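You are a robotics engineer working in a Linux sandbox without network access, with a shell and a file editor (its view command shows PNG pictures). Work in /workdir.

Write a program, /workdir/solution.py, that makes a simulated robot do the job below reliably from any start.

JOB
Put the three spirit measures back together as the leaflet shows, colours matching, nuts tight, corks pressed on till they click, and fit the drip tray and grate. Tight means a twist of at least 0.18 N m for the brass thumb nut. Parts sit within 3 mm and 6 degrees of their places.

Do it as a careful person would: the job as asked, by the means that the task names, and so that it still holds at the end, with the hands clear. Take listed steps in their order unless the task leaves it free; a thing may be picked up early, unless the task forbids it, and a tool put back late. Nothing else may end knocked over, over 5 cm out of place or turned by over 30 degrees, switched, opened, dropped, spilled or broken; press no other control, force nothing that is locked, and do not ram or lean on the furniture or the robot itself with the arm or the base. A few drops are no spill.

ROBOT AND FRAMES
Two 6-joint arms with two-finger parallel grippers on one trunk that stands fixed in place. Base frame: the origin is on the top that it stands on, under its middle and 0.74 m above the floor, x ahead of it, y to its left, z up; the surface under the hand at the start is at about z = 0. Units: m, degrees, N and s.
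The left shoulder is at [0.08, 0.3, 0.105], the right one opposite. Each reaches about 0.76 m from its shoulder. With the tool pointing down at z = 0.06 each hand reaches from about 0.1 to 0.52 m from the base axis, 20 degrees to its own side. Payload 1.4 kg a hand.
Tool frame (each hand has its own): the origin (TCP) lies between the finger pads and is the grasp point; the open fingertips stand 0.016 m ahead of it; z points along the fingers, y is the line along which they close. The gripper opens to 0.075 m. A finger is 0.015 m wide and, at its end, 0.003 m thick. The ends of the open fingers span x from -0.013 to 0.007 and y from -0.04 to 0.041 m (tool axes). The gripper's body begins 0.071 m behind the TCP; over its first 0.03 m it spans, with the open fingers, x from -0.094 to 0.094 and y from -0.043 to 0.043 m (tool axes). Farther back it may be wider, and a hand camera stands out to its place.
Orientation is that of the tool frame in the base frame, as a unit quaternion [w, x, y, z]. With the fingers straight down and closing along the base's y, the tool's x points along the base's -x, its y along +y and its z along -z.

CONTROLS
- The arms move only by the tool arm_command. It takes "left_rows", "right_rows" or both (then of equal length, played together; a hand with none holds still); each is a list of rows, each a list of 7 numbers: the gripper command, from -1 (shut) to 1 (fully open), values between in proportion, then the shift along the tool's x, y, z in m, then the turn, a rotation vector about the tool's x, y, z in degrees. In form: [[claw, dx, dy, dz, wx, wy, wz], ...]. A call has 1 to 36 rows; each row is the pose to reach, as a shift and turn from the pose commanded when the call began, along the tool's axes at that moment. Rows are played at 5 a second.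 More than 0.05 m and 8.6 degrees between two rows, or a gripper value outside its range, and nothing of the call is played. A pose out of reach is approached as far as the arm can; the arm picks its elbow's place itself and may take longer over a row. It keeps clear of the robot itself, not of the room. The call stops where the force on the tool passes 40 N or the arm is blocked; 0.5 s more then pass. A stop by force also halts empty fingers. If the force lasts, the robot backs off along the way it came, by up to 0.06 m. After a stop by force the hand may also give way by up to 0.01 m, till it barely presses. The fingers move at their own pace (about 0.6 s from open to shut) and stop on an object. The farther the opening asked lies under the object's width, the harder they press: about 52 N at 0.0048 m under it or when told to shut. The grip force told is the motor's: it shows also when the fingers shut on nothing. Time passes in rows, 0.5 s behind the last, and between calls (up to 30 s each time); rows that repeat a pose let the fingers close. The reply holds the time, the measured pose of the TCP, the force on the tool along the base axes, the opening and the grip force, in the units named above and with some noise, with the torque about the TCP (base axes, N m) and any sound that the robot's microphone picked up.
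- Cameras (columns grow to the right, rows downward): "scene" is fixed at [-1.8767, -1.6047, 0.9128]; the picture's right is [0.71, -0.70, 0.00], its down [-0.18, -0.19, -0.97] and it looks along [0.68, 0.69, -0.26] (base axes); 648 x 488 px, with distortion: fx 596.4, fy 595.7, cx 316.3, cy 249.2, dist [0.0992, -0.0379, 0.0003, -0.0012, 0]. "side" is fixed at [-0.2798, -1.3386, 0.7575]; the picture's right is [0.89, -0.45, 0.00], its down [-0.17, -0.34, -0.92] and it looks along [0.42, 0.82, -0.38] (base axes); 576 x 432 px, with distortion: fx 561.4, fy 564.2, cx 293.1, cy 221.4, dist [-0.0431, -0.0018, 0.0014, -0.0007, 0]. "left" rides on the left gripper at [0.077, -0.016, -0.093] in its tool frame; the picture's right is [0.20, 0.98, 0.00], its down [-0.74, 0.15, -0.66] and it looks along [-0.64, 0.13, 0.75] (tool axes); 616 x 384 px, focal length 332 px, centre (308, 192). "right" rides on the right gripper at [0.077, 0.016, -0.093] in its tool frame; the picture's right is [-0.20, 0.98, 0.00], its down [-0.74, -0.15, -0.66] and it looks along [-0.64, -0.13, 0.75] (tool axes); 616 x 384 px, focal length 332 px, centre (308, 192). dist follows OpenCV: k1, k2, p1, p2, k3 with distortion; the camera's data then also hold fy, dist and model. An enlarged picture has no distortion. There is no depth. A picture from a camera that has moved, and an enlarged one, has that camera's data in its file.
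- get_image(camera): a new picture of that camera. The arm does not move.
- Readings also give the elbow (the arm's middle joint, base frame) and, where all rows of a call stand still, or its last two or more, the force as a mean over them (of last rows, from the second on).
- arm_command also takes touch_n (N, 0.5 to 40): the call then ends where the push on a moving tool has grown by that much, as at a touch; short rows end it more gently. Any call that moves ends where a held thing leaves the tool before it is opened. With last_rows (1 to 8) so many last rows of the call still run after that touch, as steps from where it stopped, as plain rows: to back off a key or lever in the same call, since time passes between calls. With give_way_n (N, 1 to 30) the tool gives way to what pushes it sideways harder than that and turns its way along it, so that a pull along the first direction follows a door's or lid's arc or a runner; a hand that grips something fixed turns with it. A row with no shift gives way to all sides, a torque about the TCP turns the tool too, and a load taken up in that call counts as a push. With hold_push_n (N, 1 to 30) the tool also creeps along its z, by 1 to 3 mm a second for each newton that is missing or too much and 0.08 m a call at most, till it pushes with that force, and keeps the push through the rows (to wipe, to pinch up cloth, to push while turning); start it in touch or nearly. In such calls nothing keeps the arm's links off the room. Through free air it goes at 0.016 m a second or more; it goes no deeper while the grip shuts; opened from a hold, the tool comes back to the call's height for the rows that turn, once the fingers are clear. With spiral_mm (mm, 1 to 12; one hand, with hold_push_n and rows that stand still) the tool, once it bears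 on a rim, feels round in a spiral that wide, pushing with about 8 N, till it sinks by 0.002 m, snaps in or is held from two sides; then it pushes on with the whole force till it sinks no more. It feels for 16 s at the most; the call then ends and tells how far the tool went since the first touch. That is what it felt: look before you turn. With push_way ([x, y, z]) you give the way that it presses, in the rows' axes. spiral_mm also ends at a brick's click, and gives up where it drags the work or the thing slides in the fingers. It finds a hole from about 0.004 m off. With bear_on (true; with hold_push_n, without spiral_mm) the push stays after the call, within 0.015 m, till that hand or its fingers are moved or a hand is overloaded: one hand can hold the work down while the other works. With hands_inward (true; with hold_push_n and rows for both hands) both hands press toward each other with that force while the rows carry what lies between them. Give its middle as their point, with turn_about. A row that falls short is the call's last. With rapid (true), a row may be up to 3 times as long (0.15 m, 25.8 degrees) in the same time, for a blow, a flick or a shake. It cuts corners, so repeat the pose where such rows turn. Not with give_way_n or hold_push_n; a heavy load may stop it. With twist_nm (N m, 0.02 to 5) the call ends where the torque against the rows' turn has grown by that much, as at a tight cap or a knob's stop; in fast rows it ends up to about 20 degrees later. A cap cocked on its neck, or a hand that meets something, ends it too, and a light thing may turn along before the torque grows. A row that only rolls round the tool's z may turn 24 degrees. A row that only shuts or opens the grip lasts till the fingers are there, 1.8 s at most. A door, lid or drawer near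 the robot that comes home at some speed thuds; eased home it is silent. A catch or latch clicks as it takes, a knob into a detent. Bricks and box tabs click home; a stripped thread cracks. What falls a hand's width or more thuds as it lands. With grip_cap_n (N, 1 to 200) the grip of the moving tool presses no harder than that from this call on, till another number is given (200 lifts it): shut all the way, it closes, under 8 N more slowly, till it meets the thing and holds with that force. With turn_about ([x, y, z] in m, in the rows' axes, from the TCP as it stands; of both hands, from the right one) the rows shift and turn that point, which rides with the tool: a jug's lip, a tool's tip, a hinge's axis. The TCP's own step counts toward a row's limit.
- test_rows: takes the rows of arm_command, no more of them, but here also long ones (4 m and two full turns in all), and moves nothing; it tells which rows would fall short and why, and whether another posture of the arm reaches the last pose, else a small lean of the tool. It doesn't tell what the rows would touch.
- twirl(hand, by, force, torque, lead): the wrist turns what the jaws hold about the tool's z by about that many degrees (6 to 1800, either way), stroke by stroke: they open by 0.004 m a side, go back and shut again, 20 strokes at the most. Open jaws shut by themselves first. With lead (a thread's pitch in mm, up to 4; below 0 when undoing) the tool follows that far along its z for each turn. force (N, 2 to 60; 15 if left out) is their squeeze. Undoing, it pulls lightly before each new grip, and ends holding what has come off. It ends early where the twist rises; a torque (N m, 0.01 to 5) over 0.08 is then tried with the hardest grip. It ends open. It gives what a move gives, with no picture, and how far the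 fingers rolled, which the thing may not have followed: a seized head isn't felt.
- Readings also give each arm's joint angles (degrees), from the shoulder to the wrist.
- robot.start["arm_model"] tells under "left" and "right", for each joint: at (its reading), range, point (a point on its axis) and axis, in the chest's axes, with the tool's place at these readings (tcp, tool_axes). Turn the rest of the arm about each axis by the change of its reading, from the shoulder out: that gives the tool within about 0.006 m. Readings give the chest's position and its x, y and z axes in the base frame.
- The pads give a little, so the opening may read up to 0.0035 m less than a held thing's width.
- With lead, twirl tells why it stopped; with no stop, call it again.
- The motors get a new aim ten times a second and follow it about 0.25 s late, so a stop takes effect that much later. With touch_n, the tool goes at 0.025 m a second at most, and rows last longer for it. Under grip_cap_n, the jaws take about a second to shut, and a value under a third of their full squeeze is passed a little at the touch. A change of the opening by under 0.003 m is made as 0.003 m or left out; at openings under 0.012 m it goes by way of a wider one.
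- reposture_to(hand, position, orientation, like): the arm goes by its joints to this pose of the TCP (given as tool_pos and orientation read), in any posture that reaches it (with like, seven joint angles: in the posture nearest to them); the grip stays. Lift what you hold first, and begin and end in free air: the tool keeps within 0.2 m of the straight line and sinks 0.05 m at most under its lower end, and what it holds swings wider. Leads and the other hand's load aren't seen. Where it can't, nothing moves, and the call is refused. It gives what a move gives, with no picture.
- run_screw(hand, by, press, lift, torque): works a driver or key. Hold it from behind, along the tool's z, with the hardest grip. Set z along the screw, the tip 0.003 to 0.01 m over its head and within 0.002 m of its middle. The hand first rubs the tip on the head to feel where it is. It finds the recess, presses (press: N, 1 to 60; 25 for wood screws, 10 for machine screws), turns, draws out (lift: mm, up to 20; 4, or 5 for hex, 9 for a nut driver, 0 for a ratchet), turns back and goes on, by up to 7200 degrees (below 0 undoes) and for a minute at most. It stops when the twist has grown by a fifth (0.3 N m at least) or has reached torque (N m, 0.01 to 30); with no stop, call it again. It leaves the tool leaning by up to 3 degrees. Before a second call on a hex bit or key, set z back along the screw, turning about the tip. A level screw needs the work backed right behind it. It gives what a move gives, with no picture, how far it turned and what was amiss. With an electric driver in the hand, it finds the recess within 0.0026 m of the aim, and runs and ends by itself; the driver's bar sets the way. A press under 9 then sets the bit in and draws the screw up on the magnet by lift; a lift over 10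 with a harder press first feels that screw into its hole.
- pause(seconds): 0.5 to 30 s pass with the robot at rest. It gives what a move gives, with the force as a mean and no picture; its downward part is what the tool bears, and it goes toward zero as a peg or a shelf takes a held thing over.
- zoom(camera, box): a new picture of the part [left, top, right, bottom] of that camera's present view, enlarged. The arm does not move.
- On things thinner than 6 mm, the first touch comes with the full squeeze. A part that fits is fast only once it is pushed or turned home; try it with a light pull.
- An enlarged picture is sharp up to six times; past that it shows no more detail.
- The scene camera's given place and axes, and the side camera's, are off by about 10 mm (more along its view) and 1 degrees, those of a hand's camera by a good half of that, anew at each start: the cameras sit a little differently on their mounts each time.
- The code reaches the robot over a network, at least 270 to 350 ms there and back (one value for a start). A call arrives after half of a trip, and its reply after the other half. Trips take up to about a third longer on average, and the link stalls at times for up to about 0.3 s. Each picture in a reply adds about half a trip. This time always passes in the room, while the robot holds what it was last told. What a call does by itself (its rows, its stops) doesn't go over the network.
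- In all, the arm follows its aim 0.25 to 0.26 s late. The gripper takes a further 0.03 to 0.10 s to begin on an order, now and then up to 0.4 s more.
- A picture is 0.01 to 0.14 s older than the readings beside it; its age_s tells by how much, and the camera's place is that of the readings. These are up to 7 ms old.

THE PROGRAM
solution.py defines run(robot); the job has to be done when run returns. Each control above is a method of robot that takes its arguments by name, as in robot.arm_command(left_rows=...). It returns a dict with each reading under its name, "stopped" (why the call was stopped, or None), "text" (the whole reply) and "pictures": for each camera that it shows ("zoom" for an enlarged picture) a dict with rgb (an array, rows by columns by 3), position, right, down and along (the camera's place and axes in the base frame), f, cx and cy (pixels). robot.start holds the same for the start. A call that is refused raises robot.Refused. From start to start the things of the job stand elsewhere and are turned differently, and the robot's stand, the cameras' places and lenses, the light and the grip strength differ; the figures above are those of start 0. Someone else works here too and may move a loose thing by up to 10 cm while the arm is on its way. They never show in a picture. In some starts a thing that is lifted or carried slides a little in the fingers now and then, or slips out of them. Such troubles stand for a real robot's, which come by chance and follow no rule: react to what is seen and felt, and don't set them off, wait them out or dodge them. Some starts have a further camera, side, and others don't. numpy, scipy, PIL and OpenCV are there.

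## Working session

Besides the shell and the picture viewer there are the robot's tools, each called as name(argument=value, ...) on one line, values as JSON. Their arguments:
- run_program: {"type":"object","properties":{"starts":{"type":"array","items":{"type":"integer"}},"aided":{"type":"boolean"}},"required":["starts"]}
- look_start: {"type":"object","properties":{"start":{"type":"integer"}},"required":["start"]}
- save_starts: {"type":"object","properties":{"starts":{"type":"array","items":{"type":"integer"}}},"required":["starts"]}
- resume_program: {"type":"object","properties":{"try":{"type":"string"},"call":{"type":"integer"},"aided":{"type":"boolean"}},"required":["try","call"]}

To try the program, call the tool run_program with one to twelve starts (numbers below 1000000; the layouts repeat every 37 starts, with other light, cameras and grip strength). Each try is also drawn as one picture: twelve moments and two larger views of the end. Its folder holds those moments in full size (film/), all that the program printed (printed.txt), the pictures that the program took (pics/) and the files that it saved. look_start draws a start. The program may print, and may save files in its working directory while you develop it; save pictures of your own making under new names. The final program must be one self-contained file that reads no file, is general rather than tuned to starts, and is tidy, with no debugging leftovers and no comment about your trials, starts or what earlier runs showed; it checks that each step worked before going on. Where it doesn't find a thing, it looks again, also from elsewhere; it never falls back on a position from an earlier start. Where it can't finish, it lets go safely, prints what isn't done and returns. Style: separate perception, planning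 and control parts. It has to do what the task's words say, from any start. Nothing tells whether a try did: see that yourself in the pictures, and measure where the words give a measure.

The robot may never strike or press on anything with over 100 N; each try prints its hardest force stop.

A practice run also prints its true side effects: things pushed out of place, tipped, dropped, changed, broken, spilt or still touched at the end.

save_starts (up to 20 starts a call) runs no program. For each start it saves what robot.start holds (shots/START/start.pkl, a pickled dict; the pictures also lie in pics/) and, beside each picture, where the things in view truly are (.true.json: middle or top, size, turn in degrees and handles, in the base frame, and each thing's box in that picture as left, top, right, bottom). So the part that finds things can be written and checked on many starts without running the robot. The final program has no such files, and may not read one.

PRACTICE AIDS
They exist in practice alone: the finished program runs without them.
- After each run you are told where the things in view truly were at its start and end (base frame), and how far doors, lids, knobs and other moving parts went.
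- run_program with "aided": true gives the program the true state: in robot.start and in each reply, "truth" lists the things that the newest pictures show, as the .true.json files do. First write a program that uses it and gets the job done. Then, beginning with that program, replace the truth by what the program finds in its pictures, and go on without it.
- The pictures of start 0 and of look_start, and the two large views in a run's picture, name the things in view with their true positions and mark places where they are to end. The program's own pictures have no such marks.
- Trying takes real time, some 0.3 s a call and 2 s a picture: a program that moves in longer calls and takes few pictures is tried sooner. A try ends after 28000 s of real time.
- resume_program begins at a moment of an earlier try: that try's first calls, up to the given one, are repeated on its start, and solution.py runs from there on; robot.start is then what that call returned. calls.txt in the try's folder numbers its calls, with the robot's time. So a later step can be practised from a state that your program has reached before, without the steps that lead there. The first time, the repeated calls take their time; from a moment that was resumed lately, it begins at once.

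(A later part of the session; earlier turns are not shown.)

```bash
cd /workdir; ls; cat build.sh; wc -l src/*.py; cat src/head.py src/geom.py src/track.py src/things.py
```

```text
__pycache__
build.sh
devlib.py
fake.py
lst.py
mont.py
pics
runs
shots
solution.py
src
start0
tmp
#!/bin/sh
# usage: build.sh [RESUME python tuple] [STOP_AFTER python string] [extra python line]   (dev build with logging)
cd /workdir/src; for f in head geom track things calib find scene coll plan arm look work log; do cat $f.py; done > ../solution.py
echo "RESUME=${1:-None};STOP_AFTER=${2:-None}" >> ../solution.py
echo "$3" >> ../solution.py
cd ..; python3 -c "import solution"; date
   223 src/arm.py
    91 src/calib.py
   146 src/coll.py
    76 src/dev0.py
    80 src/dev1.py
    59 src/dev2.py
    20 src/e1.py
    33 src/e2.py
    23 src/e3.py
    13 src/e4.py
    17 src/e5.py
    66 src/e6.py
    61 src/e7.py
    67 src/e8.py
    15 src/e9.py
   367 src/find.py
   165 src/geom.py
    11 src/head.py
    38 src/kin.py
    66 src/log.py
   293 src/look.py
   294 src/plan.py
   143 src/scene.py
   214 src/things.py
   300 src/track.py
   440 src/work.py
  3321 total
"""Puts the bank of three spirit measures together with two arms and their hand cameras."""
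import copy
import itertools

import cv2
import numpy as np
from scipy import ndimage
from scipy.spatial.transform import Rotation

HANDS = ('left', 'right')
UP = np.array([0.0, 0.0, 1.0])


# ---------------------------------------------------------------- geometry

def unit(v):
    v = np.asarray(v, float)
    return v / (np.linalg.norm(v, axis=-1, keepdims=True) + 1e-12)


def wrap(angle):
    return (angle + np.pi) % (2 * np.pi) - np.pi


def about(axis, angle):
    """The rotation matrices about axis 0, 1 or 2 for an angle or an array of angles."""
    angle = np.asarray(angle, float)
    i, j = (axis + 1) % 3, (axis + 2) % 3
    R = np.zeros(angle.shape + (3, 3))
    R[..., axis, axis] = 1
    R[..., i, i] = R[..., j, j] = np.cos(angle)
    R[..., j, i] = np.sin(angle)
    R[..., i, j] = -np.sin(angle)
    return R


def turn_of(R):
    return Rotation.from_matrix(R).as_rotvec()


def turn_by(vector):
    return Rotation.from_rotvec(vector).as_matrix()


def turn_between(a, b):
    """The smallest rotation that takes direction a to direction b."""
    axis = np.cross(a, b)
    return turn_by(unit(axis) * np.arctan2(np.linalg.norm(axis), np.dot(a, b)))


def heading_of(v):
    return np.arctan2(v[1], v[0])


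def corners_of(low, high):
    return np.array(list(itertools.product(*zip(low, high))))


class Pose:
    """A rigid transform, or an array of them: p is the origin, the columns of R are the axes."""

    def __init__(self, p=(0, 0, 0), R=None):
        self.p = np.array(p, float)
        self.R = np.eye(3) if R is None else np.array(R, float)

    @staticmethod
    def stack(poses):
        return Pose([pose.p for pose in poses], [pose.R for pose in poses])

    def __len__(self):
        return len(self.p)

    def __getitem__(self, index):
        return Pose(self.p[index], self.R[index])

    def __matmul__(self, other):
        if isinstance(other, Pose):
            return Pose(self.p + (self.R @ other.p[..., None])[..., 0], self.R @ other.R)
        return np.asarray(other, float) @ self.R.T + self.p

    def inv(self):
        return Pose(-self.R.T @ self.p, self.R.T)

    def shifted(self, d):
        return Pose(self.p + d, self.R)

    def raised(self, height):
        return self.shifted(height * UP)

    def nudged(self, x, pivot):
        """Shifted by x[:3] and turned by the rotation vector x[3:] about the pivot."""
        turn = turn_by(x[3:])
        return Pose(pivot + turn @ (self.p - pivot) + x[:3], turn @ self.R)

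    def offset_from(self, other, pivot):
        """The x for which other.nudged(x, pivot) is this pose."""
        turn = self.R @ other.R.T
        return np.r_[self.p - pivot - turn @ (other.p - pivot), turn_of(turn)]

    def toward(self, other, share):
        return self.nudged(share * other.offset_from(self, self.p), self.p)


# ---------------------------------------------------------------- kinematics
# Joints: base yaw, shoulder, elbow, wrist pitch, wrist swing, roll (radians, the same senses for both arms).

ARM_BASE = {'left': np.array([0.06, 0.3, 0.105]), 'right': np.array([0.06, -0.3, 0.105])}
SHOULDER, UPPER_ARM, FOREARM = np.array([0.02, 0, 0]), np.array([0, 0, 0.264]), np.array([0.245, 0, 0.06])
WRIST, HAND = np.array([0.074, 0, 0]), np.array([0.044, 0, 0.1663])
TOOL_AT_ZERO = np.array([[0, 0, 1.0], [0, 1, 0], [-1, 0, 0]])
JOINT_LOW = np.radians([-148, -88, -88, -88, -88, -118])
JOINT_HIGH = np.radians([148, 118, 80, 88, 88, 118])


def arm_frames(hand, q):
    """For joint angles (..., 6): the places of shoulder, elbow, wrist, swing joint and TCP, and the link axes."""
    q = np.asarray(q, float)
    base = about(2, q[..., 0])
    upper, fore, wrist = (base @ about(1, q[..., 1:n].sum(-1)) for n in (2, 3, 4))
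    tool = wrist @ about(2, q[..., 4]) @ about(0, q[..., 5]) @ TOOL_AT_ZERO
    steps = [ARM_BASE[hand] + base @ SHOULDER, upper @ UPPER_ARM, fore @ FOREARM, wrist @ WRIST, tool @ HAND]
    return np.cumsum(steps, axis=0), (base, upper, fore, wrist, tool)


def forward(hand, q):
    places, axes = arm_frames(hand, q)
    return Pose(places[-1], axes[-1])


def jacobian(hand, q):
    """How the TCP shifts and the tool turns for a small turn of each joint."""
    places, (base, _, _, wrist, tool) = arm_frames(hand, q)
    axes = np.array([UP, base[:, 1], base[:, 1], base[:, 1], wrist[:, 2], tool[:, 2]])
    on_axis = np.array([ARM_BASE[hand], *places[:4], places[3]])
    return np.vstack([np.cross(axes, places[-1] - on_axis).T, axes.T])


def inverse(hand, p, R):
    """Joint angles for tool places (..., 3) and orientations (..., 3, 3); NaN where the arm is too short."""
    w = p - R @ HAND - ARM_BASE[hand]
    yaw = np.arctan2(w[..., 1], w[..., 0])
    rest = about(2, -yaw) @ R @ TOOL_AT_ZERO.T
    swing = np.arcsin(np.clip(rest[..., 1, 0], -1, 1))
    pitch = np.arctan2(-rest[..., 2, 0], rest[..., 0, 0])
    rest = about(2, -swing) @ about(1, -pitch) @ rest
    out = np.hypot(w[..., 0], w[..., 1]) - SHOULDER[0] - WRIST[0] * np.cos(pitch)
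    up = w[..., 2] + WRIST[0] * np.sin(pitch)
    span, upper = np.hypot(out, up), UPPER_ARM[2]
    cosine = (upper ** 2 + span ** 2 - FOREARM @ FOREARM) / (2 * upper * span)
    shoulder = np.arctan2(out, up) - np.arccos(np.where(np.abs(cosine) < 1, cosine, np.nan))
    fore = np.arctan2(FOREARM[2], FOREARM[0]) - np.arctan2(up - upper * np.cos(shoulder), out - upper * np.sin(shoulder))
    roll = np.arctan2(rest[..., 2, 1], rest[..., 1, 1])
    return np.stack([yaw, shoulder, fore - shoulder, pitch - fore, swing, roll], axis=-1)


def joint_room(q):
    """Degrees to the nearest joint limit; far below zero where there is no solution."""
    return np.degrees(np.nan_to_num(np.minimum(q - JOINT_LOW, JOINT_HIGH - q).min(-1), nan=-9))


def tool_axes(heading, lean):
    """Fingers down and closing level, the camera facing 'heading', the fingertips leaning that way by 'lean'."""
    return about(2, heading) @ about(1, np.pi / 2 - np.asarray(lean)) @ TOOL_AT_ZERO


def side_of(hand):
    return 1 if hand == 'right' else -1


def other_than(hand):
    return HANDS[hand == 'left']


def mirrored(hand, degrees):
    """Joint angles for either hand from those of the right one."""
    return np.radians(degrees) * ((-1, 1, 1, 1, -1, -1) if hand == 'left' else 1)


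# ---------------------------------------------------------------- perception: fitting shapes to pictures

SLACK = 0.0003              # a solid does not hide what lies this little under its skin
EDGE_CONTRAST = 0.05        # change of log colour per pixel that counts as half an edge


class Shape:
    """Edge samples of a rigid thing, and the solids that may hide them."""

    def __init__(self):
        self.rows = np.zeros((0, 8))    # point, tangent, signed radius of a rounded edge, weight
        self.boxes = []                 # low corner, high corner
        self.posts = []                 # x, y, radius, bottom, top

    def _add(self, points, tangents, radius, weight):
        ones = np.ones((len(points), 1))
        self.rows = np.vstack([self.rows, np.hstack([points, tangents * ones, radius * ones, weight * ones])])

    def line(self, a, b, radius=0.0, step=0.003, weight=1.0, taper=0.0):
        a, b = np.array(a, float), np.array(b, float)
        n = max(2, round(np.linalg.norm(b - a) / step))
        share = (np.arange(n)[:, None] + 0.5) / n
        for side in (1, -1) if radius else (0,):
            self._add(a + share * (b - a), unit(b - a), side * (radius + taper * share), weight)

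    def outline(self, corners, **options):
        for a, b in zip(corners, np.roll(corners, 1, axis=0)):
            self.line(a, b, **options)

    def circle(self, radius, z, x=0.0, y=0.0, step=0.002, weight=1.0):
        t = np.linspace(0, 2 * np.pi, max(12, round(2 * np.pi * radius / step)), endpoint=False)
        self._add(np.c_[x + radius * np.cos(t), y + radius * np.sin(t), z + 0 * t],
                  np.c_[-np.sin(t), np.cos(t), 0 * t], 0.0, weight)

    def cylinder(self, radius, bottom, top, x=0.0, y=0.0, step=0.002, rims=(1, 1), weight=1.0):
        self.line((x, y, bottom), (x, y, top), radius, step, weight)
        for z, rim in zip((bottom, top), rims):
            if rim:
                self.circle(radius, z, x, y, step, weight * rim)
        self.posts.append((x, y, radius, bottom, top))

    def turned(self, profile, rings, step=0.0012):
        """A round body from its outer profile of (radius, z), with rings of (radius, z, weight) that show on it."""
        for (r0, z0), (r1, z1) in zip(profile, profile[1:]):
            if z1 - z0 > 2 * step:
                self.line((0, 0, z0), (0, 0, z1), r0, step, taper=r1 - r0)
            slices = 1 + int(abs(r1 - r0) / 0.0007) if z1 > z0 else 0
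            for a, b in zip(np.arange(slices) / max(slices, 1), np.arange(1, slices + 1) / max(slices, 1)):
                radius = min(r0 + (r1 - r0) * a, r0 + (r1 - r0) * b)
                self.posts.append((0, 0, radius, z0 + (z1 - z0) * a - SLACK * (a > 0), z0 + (z1 - z0) * b + SLACK * (b < 1)))
        for radius, z, weight in rings:
            self.circle(radius, z, step=step, weight=weight)
        return self

    def box(self, low, high, rounding=0.0, step=0.003, weight=1.0):
        ends = np.array([np.add(low, rounding), np.subtract(high, rounding)])
        for axis in range(3):
            if weight and ends[1, axis] - ends[0, axis] > step:
                for i, j in ((0, 0), (0, 1), (1, 0), (1, 1)):
                    a = np.empty(3)
                    a[axis], a[axis - 1], a[axis - 2] = ends[0, axis], ends[i, axis - 1], ends[j, axis - 2]
                    b = a.copy()
                    b[axis] = ends[1, axis]
                    self.line(a, b, rounding, step, weight)
        self.boxes.append((np.add(low, 0.3 * rounding), np.subtract(high, 0.3 * rounding)))

    def include(self, other, at, weight=1.0):
        rows = other.rows.copy()
        rows[:, :3] += at
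        rows[:, 7] *= weight
        self.rows = np.vstack([self.rows, rows[rows[:, 7] > 0]])
        self.boxes += [(low + at, high + at) for low, high in other.boxes]
        self.posts += [(x + at[0], y + at[1], r, z0 + at[2], z1 + at[2]) for x, y, r, z0, z1 in other.posts]

    def edges(self, eye):
        """Where the samples lie as seen from the eye: rounded edges move out to their silhouette."""
        points, tangents, radius = self.rows[:, :3], self.rows[:, 3:6], self.rows[:, 6:7]
        across = np.cross(tangents, points - eye)
        distance = np.linalg.norm(across, axis=1, keepdims=True) + 1e-9
        sine = np.clip(radius / distance, -0.9, 0.9)
        across /= distance
        return points + radius * (across * np.sqrt(1 - sine ** 2) + np.cross(tangents, across) * sine)

    def hides(self, points, eye):
        """Which of the points the solids hide from the eye."""
        ray = eye - points
        ray[np.abs(ray) < 1e-9] = 1e-9
        hidden = np.zeros(len(points), bool)
        for low, high in self.boxes:
            t0, t1 = (low + SLACK - points) / ray, (high - SLACK - points) / ray
            hidden |= np.minimum(t0, t1).max(1).clip(0) < np.maximum(t0, t1).min(1).clip(None, 1)
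        flat = (ray[:, :2] ** 2).sum(1)
        for x, y, radius, bottom, top in self.posts:
            rel = points[:, :2] - (x, y)
            middle = -(rel * ray[:, :2]).sum(1) / flat
            half = np.sqrt(np.maximum(middle ** 2 - ((rel ** 2).sum(1) - (radius - SLACK) ** 2) / flat, 0))
            t0, t1 = (bottom + SLACK - points[:, 2]) / ray[:, 2], (top - SLACK - points[:, 2]) / ray[:, 2]
            hidden |= (np.maximum(middle - half, np.minimum(t0, t1)).clip(0)
                       < np.minimum(middle + half, np.maximum(t0, t1)).clip(None, 1))
        return hidden


class Picture:
    """One picture with its lens; 'camera' is the camera's pose in whichever frame the caller works in."""

    def __init__(self, data, camera):
        self.rgb = np.asarray(data['rgb'])[:, :, :3]
        self.f, self.centre = data['f'], np.array([data['cx'], data['cy']]) - 0.5
        self.size = np.array(self.rgb.shape[1::-1])
        self.camera, self.maps = camera, {}
        self.blocked = np.zeros(self.rgb.shape[:2], np.uint8)
        self.tone = np.log(cv2.GaussianBlur(self.rgb.astype(np.float32), (0, 0), 0.7) + 20)

    def project(self, points):
        local = self.camera.inv() @ points
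        depth = np.maximum(local[..., 2:], 1e-3)
        return self.centre + self.f * local[..., :2] / depth

    def ray(self, pixels):
        xy = (np.asarray(pixels, float) - self.centre) / self.f
        return np.concatenate([xy, np.ones(xy.shape[:-1] + (1,))], axis=-1) @ self.camera.R.T

    def on_level(self, pixels, z):
        ray = self.ray(pixels)
        return self.camera.p + ray * ((z - self.camera.p[2]) / ray[..., 2:])

    def shows(self, pixels, border=3):
        """Which of the pixels lie in the picture and clear of the hand."""
        inside = ((pixels >= border) & (pixels <= self.size - 1 - border)).all(-1)
        u, v = np.clip(pixels, 0, self.size - 1).round().astype(int).T
        return inside & (self.blocked[v, u].T == 0)

    def block(self, points, grow=0.0):
        """Marks the outline of a convex body, given by its corners, as hidden."""
        local = self.camera.inv() @ points
        local = local[local[:, 2] > 0.005]
        if len(local) > 2:
            pixels = np.clip(self.centre + self.f * local[:, :2] / local[:, 2:], -2e4, 2e4)
            hull = cv2.convexHull(pixels.round().astype(np.int32))
            cv2.fillConvexPoly(self.blocked, hull, 1)
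            cv2.polylines(self.blocked, [hull], True, 1, 3 + round(2 * grow * self.f / local[:, 2].mean()))

    def block_balls(self, centres, radii, within):
        """Marks those of the balls as hidden that are nearer than 'within'."""
        for centre, radius in zip(self.camera.inv() @ centres, radii):
            if 0.02 < centre[2] and np.linalg.norm(centre) < within:
< truncated lines 373-481 >
...0.003, starts=None, blur=0.0015):
    """Fits a shape's pose to pictures. The guess holds within 'spread' (six deviations or their covariance).

    It first seeks as far as 'reach' round the starts, or round the guess."""
    covariance = covariance_of(spread)
    pose = best_shifts(pictures[0], shape, starts or [guess], reach, covariance[:3, :3])[0]
    if reach > 0.015:
        pose = best_shifts(pictures[0], shape, [pose], reach / 3, covariance[:3, :3])[0]
    return refine(pictures, shape, pose, guess, covariance, guess.p if pivot is None else pivot, blur)


def seek_shape(pictures, shape, guess, spread, pivot, reach):
    """Like fit_shape, for a shape that fits fairly well in wrong poses too: many poses within the spread compete."""
    covariance = covariance_of(spread)
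    nudges = np.random.default_rng(0).multivariate_normal(np.zeros(6), covariance, 60) * np.linspace(0, 1.5, 60)[:, None]
    sight = unit(pivot - pictures[0].camera.p)
    starts = [guess.nudged(np.r_[sight * (x[:3] @ sight), x[3:]], pivot) for x in nudges]
    fits = [refine(pictures, shape, pose, guess, covariance, pivot, 0.0015)
            for pose in best_shifts(pictures[0], shape, starts, reach, covariance[:3, :3])[:8]]
    misses = np.array([fit.pose.offset_from(guess, pivot) for fit in fits])
    unlikely = (misses @ np.linalg.inv(covariance) * misses).sum(1)
    return fits[np.argmax([fit.support for fit in fits] - 0.003 * unlikely)]


def refine(pictures, shape, pose, guess, covariance, pivot, blur):
    """Draws the shape's edges from that pose onto those of the pictures, minding the guess and its covariance."""
    prior = np.linalg.inv(covariance)
    for share in (1, 1, 0.7, 0.5, 0.35, 0.25, 0.15, 0, 0, 0):
        information, pull, found, total, count = np.zeros((6, 6)), np.zeros(6), 0.0, 1e-9, 0
        for picture in pictures:
            pixel = np.linalg.norm(pose @ shape.rows[:, :3].mean(0) - picture.camera.p) / picture.f
            width = max(share * blur / pixel, 0.00025 / pixel, 1.0)
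            index, points, pixels, normals, offsets, odds = match_edges(picture, shape, pose, width)
            local = picture.camera.inv() @ points
            slope = np.c_[normals, -(normals * local[:, :2]).sum(1) / local[:, 2]] * picture.f / local[:, 2:]
            slope = slope @ picture.camera.R.T
            jacobian = np.c_[slope, np.cross(points - pivot, slope)]
            weight = odds * shape.rows[index, 7]
            information += jacobian.T @ (jacobian * weight[:, None]) / (2 * width) ** 2
            pull += jacobian.T @ (weight * offsets) / (2 * width) ** 2
            found, total, count = found + weight.sum(), total + shape.rows[index, 7].sum(), count + len(index)
        step = np.linalg.solve(information + prior, pull - prior @ pose.offset_from(guess, pivot))
        pose = pose.nudged(step, pivot)
    return Fit(pose, pivot, information, found / total, count)


# ---------------------------------------------------------------- the things of the job
# Station frame: the origin is on the table under the green rod, x points to the back, y to the red rod.

COLOURS = ('red', 'green', 'yellow')
ROD_Y = {'red': 0.085, 'green': 0.0, 'yellow': -0.085}
ROD_TOP = {'red': 0.1893, 'green': 0.2033, 'yellow': 0.2233}
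PIN_LENGTH, THREAD_LENGTH = 0.0245, 0.01
PLATE_LOW, PLATE_HIGH = (-0.102, -0.1342, 0.0), (0.039, 0.1342, 0.0056)
BEAM_LOW, BEAM_HIGH = (-0.0276, -0.1243, 0.0534), (0.0276, 0.1243, 0.078)
SEAT_RADIUS, SEAT_TOP = 0.01524, 0.0944
RIB_TOP, TRAY_X = 0.0097, -0.0698
CORNERS = ((1, 1), (1, -1), (-1, -1), (-1, 1))


def rod_shape(colour):
    top = ROD_TOP[colour]
    thread = top - PIN_LENGTH - THREAD_LENGTH
    shape = Shape()
    shape.cylinder(SEAT_RADIUS, BEAM_HIGH[2], 0.0911, rims=(0.5, 1))
    shape.circle(0.0134, SEAT_TOP)
    shape.posts.append((0, 0, 0.0134, 0.0911, SEAT_TOP))
    shape.cylinder(0.00397, SEAT_TOP, thread, rims=(0, 0), step=0.0025)
    shape.cylinder(0.00394, thread, top - PIN_LENGTH, rims=(0, 0), weight=0.5)
    shape.cylinder(0.0028, top - 0.023, top - 0.0013, rims=(0, 0.5), step=0.0015)
    shape.circle(0.002, top)
    return shape


def base_shape():
    """The station with nothing on it."""
    shape = Shape()
    shape.box(PLATE_LOW, PLATE_HIGH, weight=0)
    (front, right, _), (back, left, top) = PLATE_LOW, PLATE_HIGH
    for x in (front, back):
        shape.line((x, right + 0.008, top), (x, left - 0.008, top), step=0.006)
    shape.box(BEAM_LOW, BEAM_HIGH, rounding=0.0016, step=0.004)
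    for side in (1, -1):
        shape.line((front + 0.008, side * left, top), (back - 0.008, side * left, top), step=0.004)
        shape.box((-0.02, side * 0.11 - 0.008, 0), (0.02, side * 0.11 + 0.008, BEAM_LOW[2]), weight=0)
        for x, y, half in ((TRAY_X, 0.113, (0.014, 0.0017)), (-0.1003, 0.075, (0.0017, 0.014)),
                           (-0.0393, 0.075, (0.0017, 0.014))):
            middle = np.array([x, side * y])
            shape.box((*middle - half, top), (*middle + half, RIB_TOP), step=0.0042)
    for colour, y in ROD_Y.items():
        shape.include(rod_shape(colour), np.array([0, y, 0]))
        shape.outline([(-0.0282, y + 0.019 + i * 0.0082, 0.0654 + j * 0.00745) for i, j in CORNERS])
        shape.line((-0.028, y, 0.0613), (-0.046, y, 0.0613), 0.0039)
        shape.box((-0.052, y - 0.003, 0.0466), (-0.027, y + 0.003, 0.0646), weight=0)
    return shape


# Fingers, in the tool frame, with y counted outward from the pad.
FINGER_EDGES = np.array([
    [[3.3, 0, 16], [-7.4, 0, 16.1]], [[-7.4, 0, 16.1], [-23.7, 0, -2.1]], [[3.3, 0, 16], [3.6, 2.2, 16.5]],
    [[3.6, 3.1, 15.6], [3.8, 7.7, -11.3]], [[3.8, 7.7, -11.3], [2.3, 13.1, -22.6]]]) / 1000
FINGER_HULLS = [np.array(corners) / 1000 for corners in (
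    [[3.5, 0, 16.5], [-7.5, 0, 16.5], [3.6, 3.2, 16.5], [-7.5, 3.2, 16.5],
     [3.8, 0, -11], [3.8, 7.8, -11], [-32, 0, -11], [-32, 7.8, -11]],
    [[3.8, 0, -11], [3.8, 7.8, -11], [-32, 0, -11], [-32, 7.8, -11],
     [3.8, 2, -70], [3.8, 25, -70], [0, 27, -48], [-85, 2, -70], [-85, 25, -70]])]
PALM_HULL = corners_of((-0.094, -0.045, -0.1), (0.007, 0.045, -0.068))
FINGER_TIP = np.array([[0.0033, 0, 0.016], [-0.0074, 0, 0.016]])
PADS = np.array([-0.003, 0.0, 0.009])       # where the fingers hold a part
FULL_OPENING = 0.075


def fingers_shape(gap):
    shape = Shape()
    for side in (1, -1):
        for a, b in (FINGER_EDGES + (0, gap / 2, 0)) * (1, side, 1):
            shape.line(a, b, step=0.0015)
    return shape


def nominal_mount(hand):
    """The hand camera's pose in the tool frame, as built."""
    side = side_of(hand)
    right, along = unit([-0.2022 * side, 0.9793, 0]), unit([-0.6428, -0.1327 * side, 0.7545])
    return Pose((0.0775, 0.016 * side, -0.0935), np.c_[right, np.cross(along, right), along])


class Kind:
    """A sort of part. Its frame stands in the middle of its foot, z up as it sits when fitted.

    grasps are tool poses in that frame, symmetries the poses in which the part looks the same, and rests the
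    ways it can lie on the table. It is held by a place 'width' wide, with 'squeeze' newtons."""

    def __init__(self, name, colour, shape, half_size, height, width, squeeze, grasps, symmetries, rests):
        self.name, self.colour, self.shape, self.half_size, self.height = name, colour, shape, np.array(half_size), height
        self.width, self.squeeze, self.rests = width, squeeze, rests
        self.grasps, self.symmetries = Pose.stack(grasps), Pose.stack(symmetries)
        self.round = half_size[0] == half_size[1]
        self.reversible = len(rests) == 2
        self.turned_over = Pose((0, 0, height), about(1, np.pi))
        self.middle = np.array([0, 0, height / 2])
        around = np.radians(np.arange(0, 360, 30 if self.round else 90) + 45)
        rim = np.c_[np.cos(around), np.sin(around)] * half_size * (1.04 if self.round else 2 ** 0.5)
        self.hull = np.array([(x, y, z) for x, y in rim for z in (0, height)])
        cells = [max(1, round(size / 0.016)) for size in (2 * half_size[0], 2 * half_size[1], height)]
        grid = itertools.product(*[(np.arange(n) + 0.5) / n - 0.5 for n in cells])
        self.cells = np.array([c for c in grid if not self.round or np.hypot(*c[:2]) < 0.4]) * (*2 * self.half_size, height)
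        self.cells += self.middle
        self.cell_radius = min(0.011, 0.7 * height)

    def width_in(self, grasp):
        """How wide the part is between the fingers, for a tool pose in its frame or an array of them."""
        return np.where(np.abs(grasp.R[..., 2, 1]) > 0.7, self.height, self.width)


def grasp_at(point, heading, lean, floor, depth=0.009):
    """The tool with the given point between its pads, raised where its tips would reach below 'floor'."""
    tool = Pose(point, tool_axes(heading, lean)) @ Pose((0.003, 0, -depth))
    return tool.raised(max(0.0, floor - (tool @ FINGER_TIP)[:, 2].min()))


def round_kind(name, colour, profile, rings, squeeze, hold, floor, depth=0.009, reversible=True, more_grasps=()):
    radius, height = np.max(profile, axis=0)
    grasps = [grasp_at((0, 0, hold), 0, lean, floor, depth) for lean in LEANS] + list(more_grasps)
    turned_over = Pose((0, 0, height), about(1, np.pi))
    spins = [Pose(R=about(2, spin)) for spin in np.radians(np.arange(0, 360, 10))]
    rests = [Pose(), Pose((-height / 2, 0, radius), about(1, np.pi / 2))] + [turned_over] * (not reversible)
    return Kind(name, colour, Shape().turned(profile, rings), (radius, radius), height, 2 * radius, squeeze, grasps,
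                spins, rests)


def drum_kind(name, colour, radius, height, chamfer, hole, squeeze, floor):
    low, high = chamfer, height - chamfer
    rings = [(radius, low, 1), (radius, high, 1), (radius - chamfer, height, 0.4), (radius - chamfer, 0, 0.4),
             (hole, height, 1), (hole, 0, 1)]
    profile = [(radius - chamfer, 0), (radius, low), (radius, high), (radius - chamfer, height)]
    return round_kind(name, colour, profile, rings, squeeze, height / 2, floor)


def tube_kind(colour, height):
    radius = 0.01955
    rings = [(radius, z, weight) for edge, weight in ((0, 0.3), (BAND[0], 1), (BAND[1], 1)) for z in (edge, height - edge)]
    return round_kind(colour + ' tube', colour, [(radius, 0), (radius, height)], rings, 20, height - 0.028, 0.01, depth=0.005)


def head_kind(colour):
    profile = [(0.015, 0), (0.015, 0.002), (0.0152, 0.004), (0.0152, 0.0075), (0.02145, 0.0075), (0.02145, 0.0194), (0.0209, 0.02)]
    rings = [(0.02145, 0.0075, 1), (0.02145, 0.0194, 1), (0.0209, 0.02, 0.4), (0.00555, 0.02, 1), (0.0145, 0, 0.3)]
    return round_kind(colour + ' head', colour, profile, rings, 30, 0.0135, 0.005, reversible=False)


def cork_kind():
    profile = [(0.0112, 0), (0.01155, 0.0174), (0.0089, 0.0298)]
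    rings = [(0.0112, 0, 1), (0.01155, 0.0174, 0.5), (0.0089, 0.0298, 1), (0.0042, 0, 1), (0.0028, 0.0298, 1)]
    by_ends = [Pose((0, 0, 0.0149), about(0, turn)) @ Pose((0.003, 0, -0.009)) for turn in (np.pi / 2, -np.pi / 2)]
    return round_kind('cork', 'tan', profile, rings, 200, 0.011, 0.002, reversible=False, more_grasps=by_ends)


def long_kind(name, shape, half_size, height, holds, floor):
    """Each hold is a point near one end and the heading of the thin wall that is pinched there; the other end has its like."""
    grasps = [grasp_at(np.multiply(point, (1, end, 1)), heading + turn, lean, floor) for point, heading in holds
              for end in (1, -1) for turn in (0, np.pi) for lean in np.radians(np.arange(-60, 61, 7.5))]
    return Kind(name, None, shape, half_size, height, 0.003, 200, grasps, [Pose(), Pose(R=about(2, np.pi))], [Pose()])


def tray_kind():
    (x, y), top, bead, wall, floor = (0.02715, 0.11), 0.0172, 0.001, 0.0029, 0.0037
    shape = Shape()
    shape.box((-x, -y, 0), (x, y, floor), bead, weight=0)
    for side in (1, -1):
        shape.box((side * (x - bead) - bead, -y, 0), (side * (x - bead) + bead, y, top), bead, weight=0)
        shape.box((-x, side * (y - bead) - bead, 0), (x, side * (y - bead) + bead, top), bead, weight=0)
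        for inset, z, radius, weight in ((bead, top - bead, bead, 1), (bead, bead, bead, 1), (wall, floor, 0, 0.5)):
            shape.line((side * (x - inset), -0.104, z), (side * (x - inset), 0.104, z), radius, 0.004, weight)
            shape.line((-0.021, side * (y - inset), z), (0.021, side * (y - inset), z), radius, 0.002, 1.5 * weight)
    holds = [((-0.026, 0.075, 0.013), np.pi / 2), ((-0.026, 0.093, 0.013), np.pi / 2), ((0, 0.1087, 0.013), 0)]
    return long_kind('tray', shape, (x, y), top, holds, 0.0065)


def grate_kind():
    shape, half, end, top = Shape(), 0.0027, 0.1055, 0.0128
    for x in np.arange(-2, 3) * 0.01028:
        shape.box((x - half, -end, GRATE_LEGS), (x + half, end, top), weight=0)
        for side in (1, -1):
            shape.line((x + side * half, -0.103, top), (x + side * half, 0.103, top), step=0.006)
            shape.line((x - 0.0018, side * end, top), (x + 0.0018, side * end, top), weight=2)
    for y in (0.0426, -0.0426):
        shape.box((-0.0014, y - 0.0109, top), (0.0014, y + 0.0109, 0.026), step=0.0021, weight=1.5)
    for y in np.add.outer((-0.1006, 0, 0.1006), (-0.0019, 0.0019)).ravel():
        shape.line((-0.021, y, GRATE_LEGS), (0.021, y, GRATE_LEGS), step=0.002)
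    return long_kind('grate', shape, (0.0233, end), 0.026, [((0, 0.0426, 0.021), np.pi / 2)], 0.0158)


SPIGOT, TRAY_FLOOR, GRATE_LEGS = 0.007, 0.003, 0.01
NUT_REST, CORK_GAP = 0.008, 0.0053      # a loose nut over its head; a pressed cork over its nut
PITCH = 0.00125
BAND = (0.0112, 0.0158)         # of a tube, from either end
LEANS = np.radians(np.arange(-175, 181, 5))
RING = drum_kind('ring', 'orange', 0.02205, 0.008, 0.0005, 0.0157, 8, 0.001)
FLOAT = drum_kind('float', 'blue', 0.0105, 0.0171, 0.0006, 0.00585, 25, 0.003)
NUT = drum_kind('nut', 'yellow', 0.0133, 0.012, 0.0004, 0.0053, 25, 0.0025)
TUBES = {colour: tube_kind(colour, height) for colour, height in zip(COLOURS, (0.055, 0.069, 0.089))}
HEADS = {colour: head_kind(colour) for colour in COLOURS}
CORK, TRAY, GRATE = cork_kind(), tray_kind(), grate_kind()
NEEDED = {**dict.fromkeys((RING, FLOAT, NUT, CORK), 3), **dict.fromkeys((*TUBES.values(), *HEADS.values(), TRAY, GRATE), 1)}

# The leaflet's steps. A place is the colour of a rod, or the front of the station.
STEPS = [(kinds[colour] if isinstance(kinds, dict) else kinds, colour)
         for kinds in (RING, FLOAT, TUBES, HEADS, NUT, CORK) for colour in COLOURS] + [(TRAY, 'front'), (GRATE, 'front')]


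def goal_of(kind, place):
    """Where a part belongs, in the station's frame."""
    if not kind.round:
        return Pose((TRAY_X, 0, PLATE_HIGH[2] + TRAY_FLOOR * (kind is GRATE)))
    stack = [RING, TUBES[place], HEADS[place], NUT, CORK]
    feet = np.cumsum([BEAM_HIGH[2], RING.height, stack[1].height - SPIGOT, stack[2].height, NUT.height + CORK_GAP])
    return Pose((0, ROD_Y[place], SEAT_TOP if kind is FLOAT else feet[stack.index(kind)]))
```

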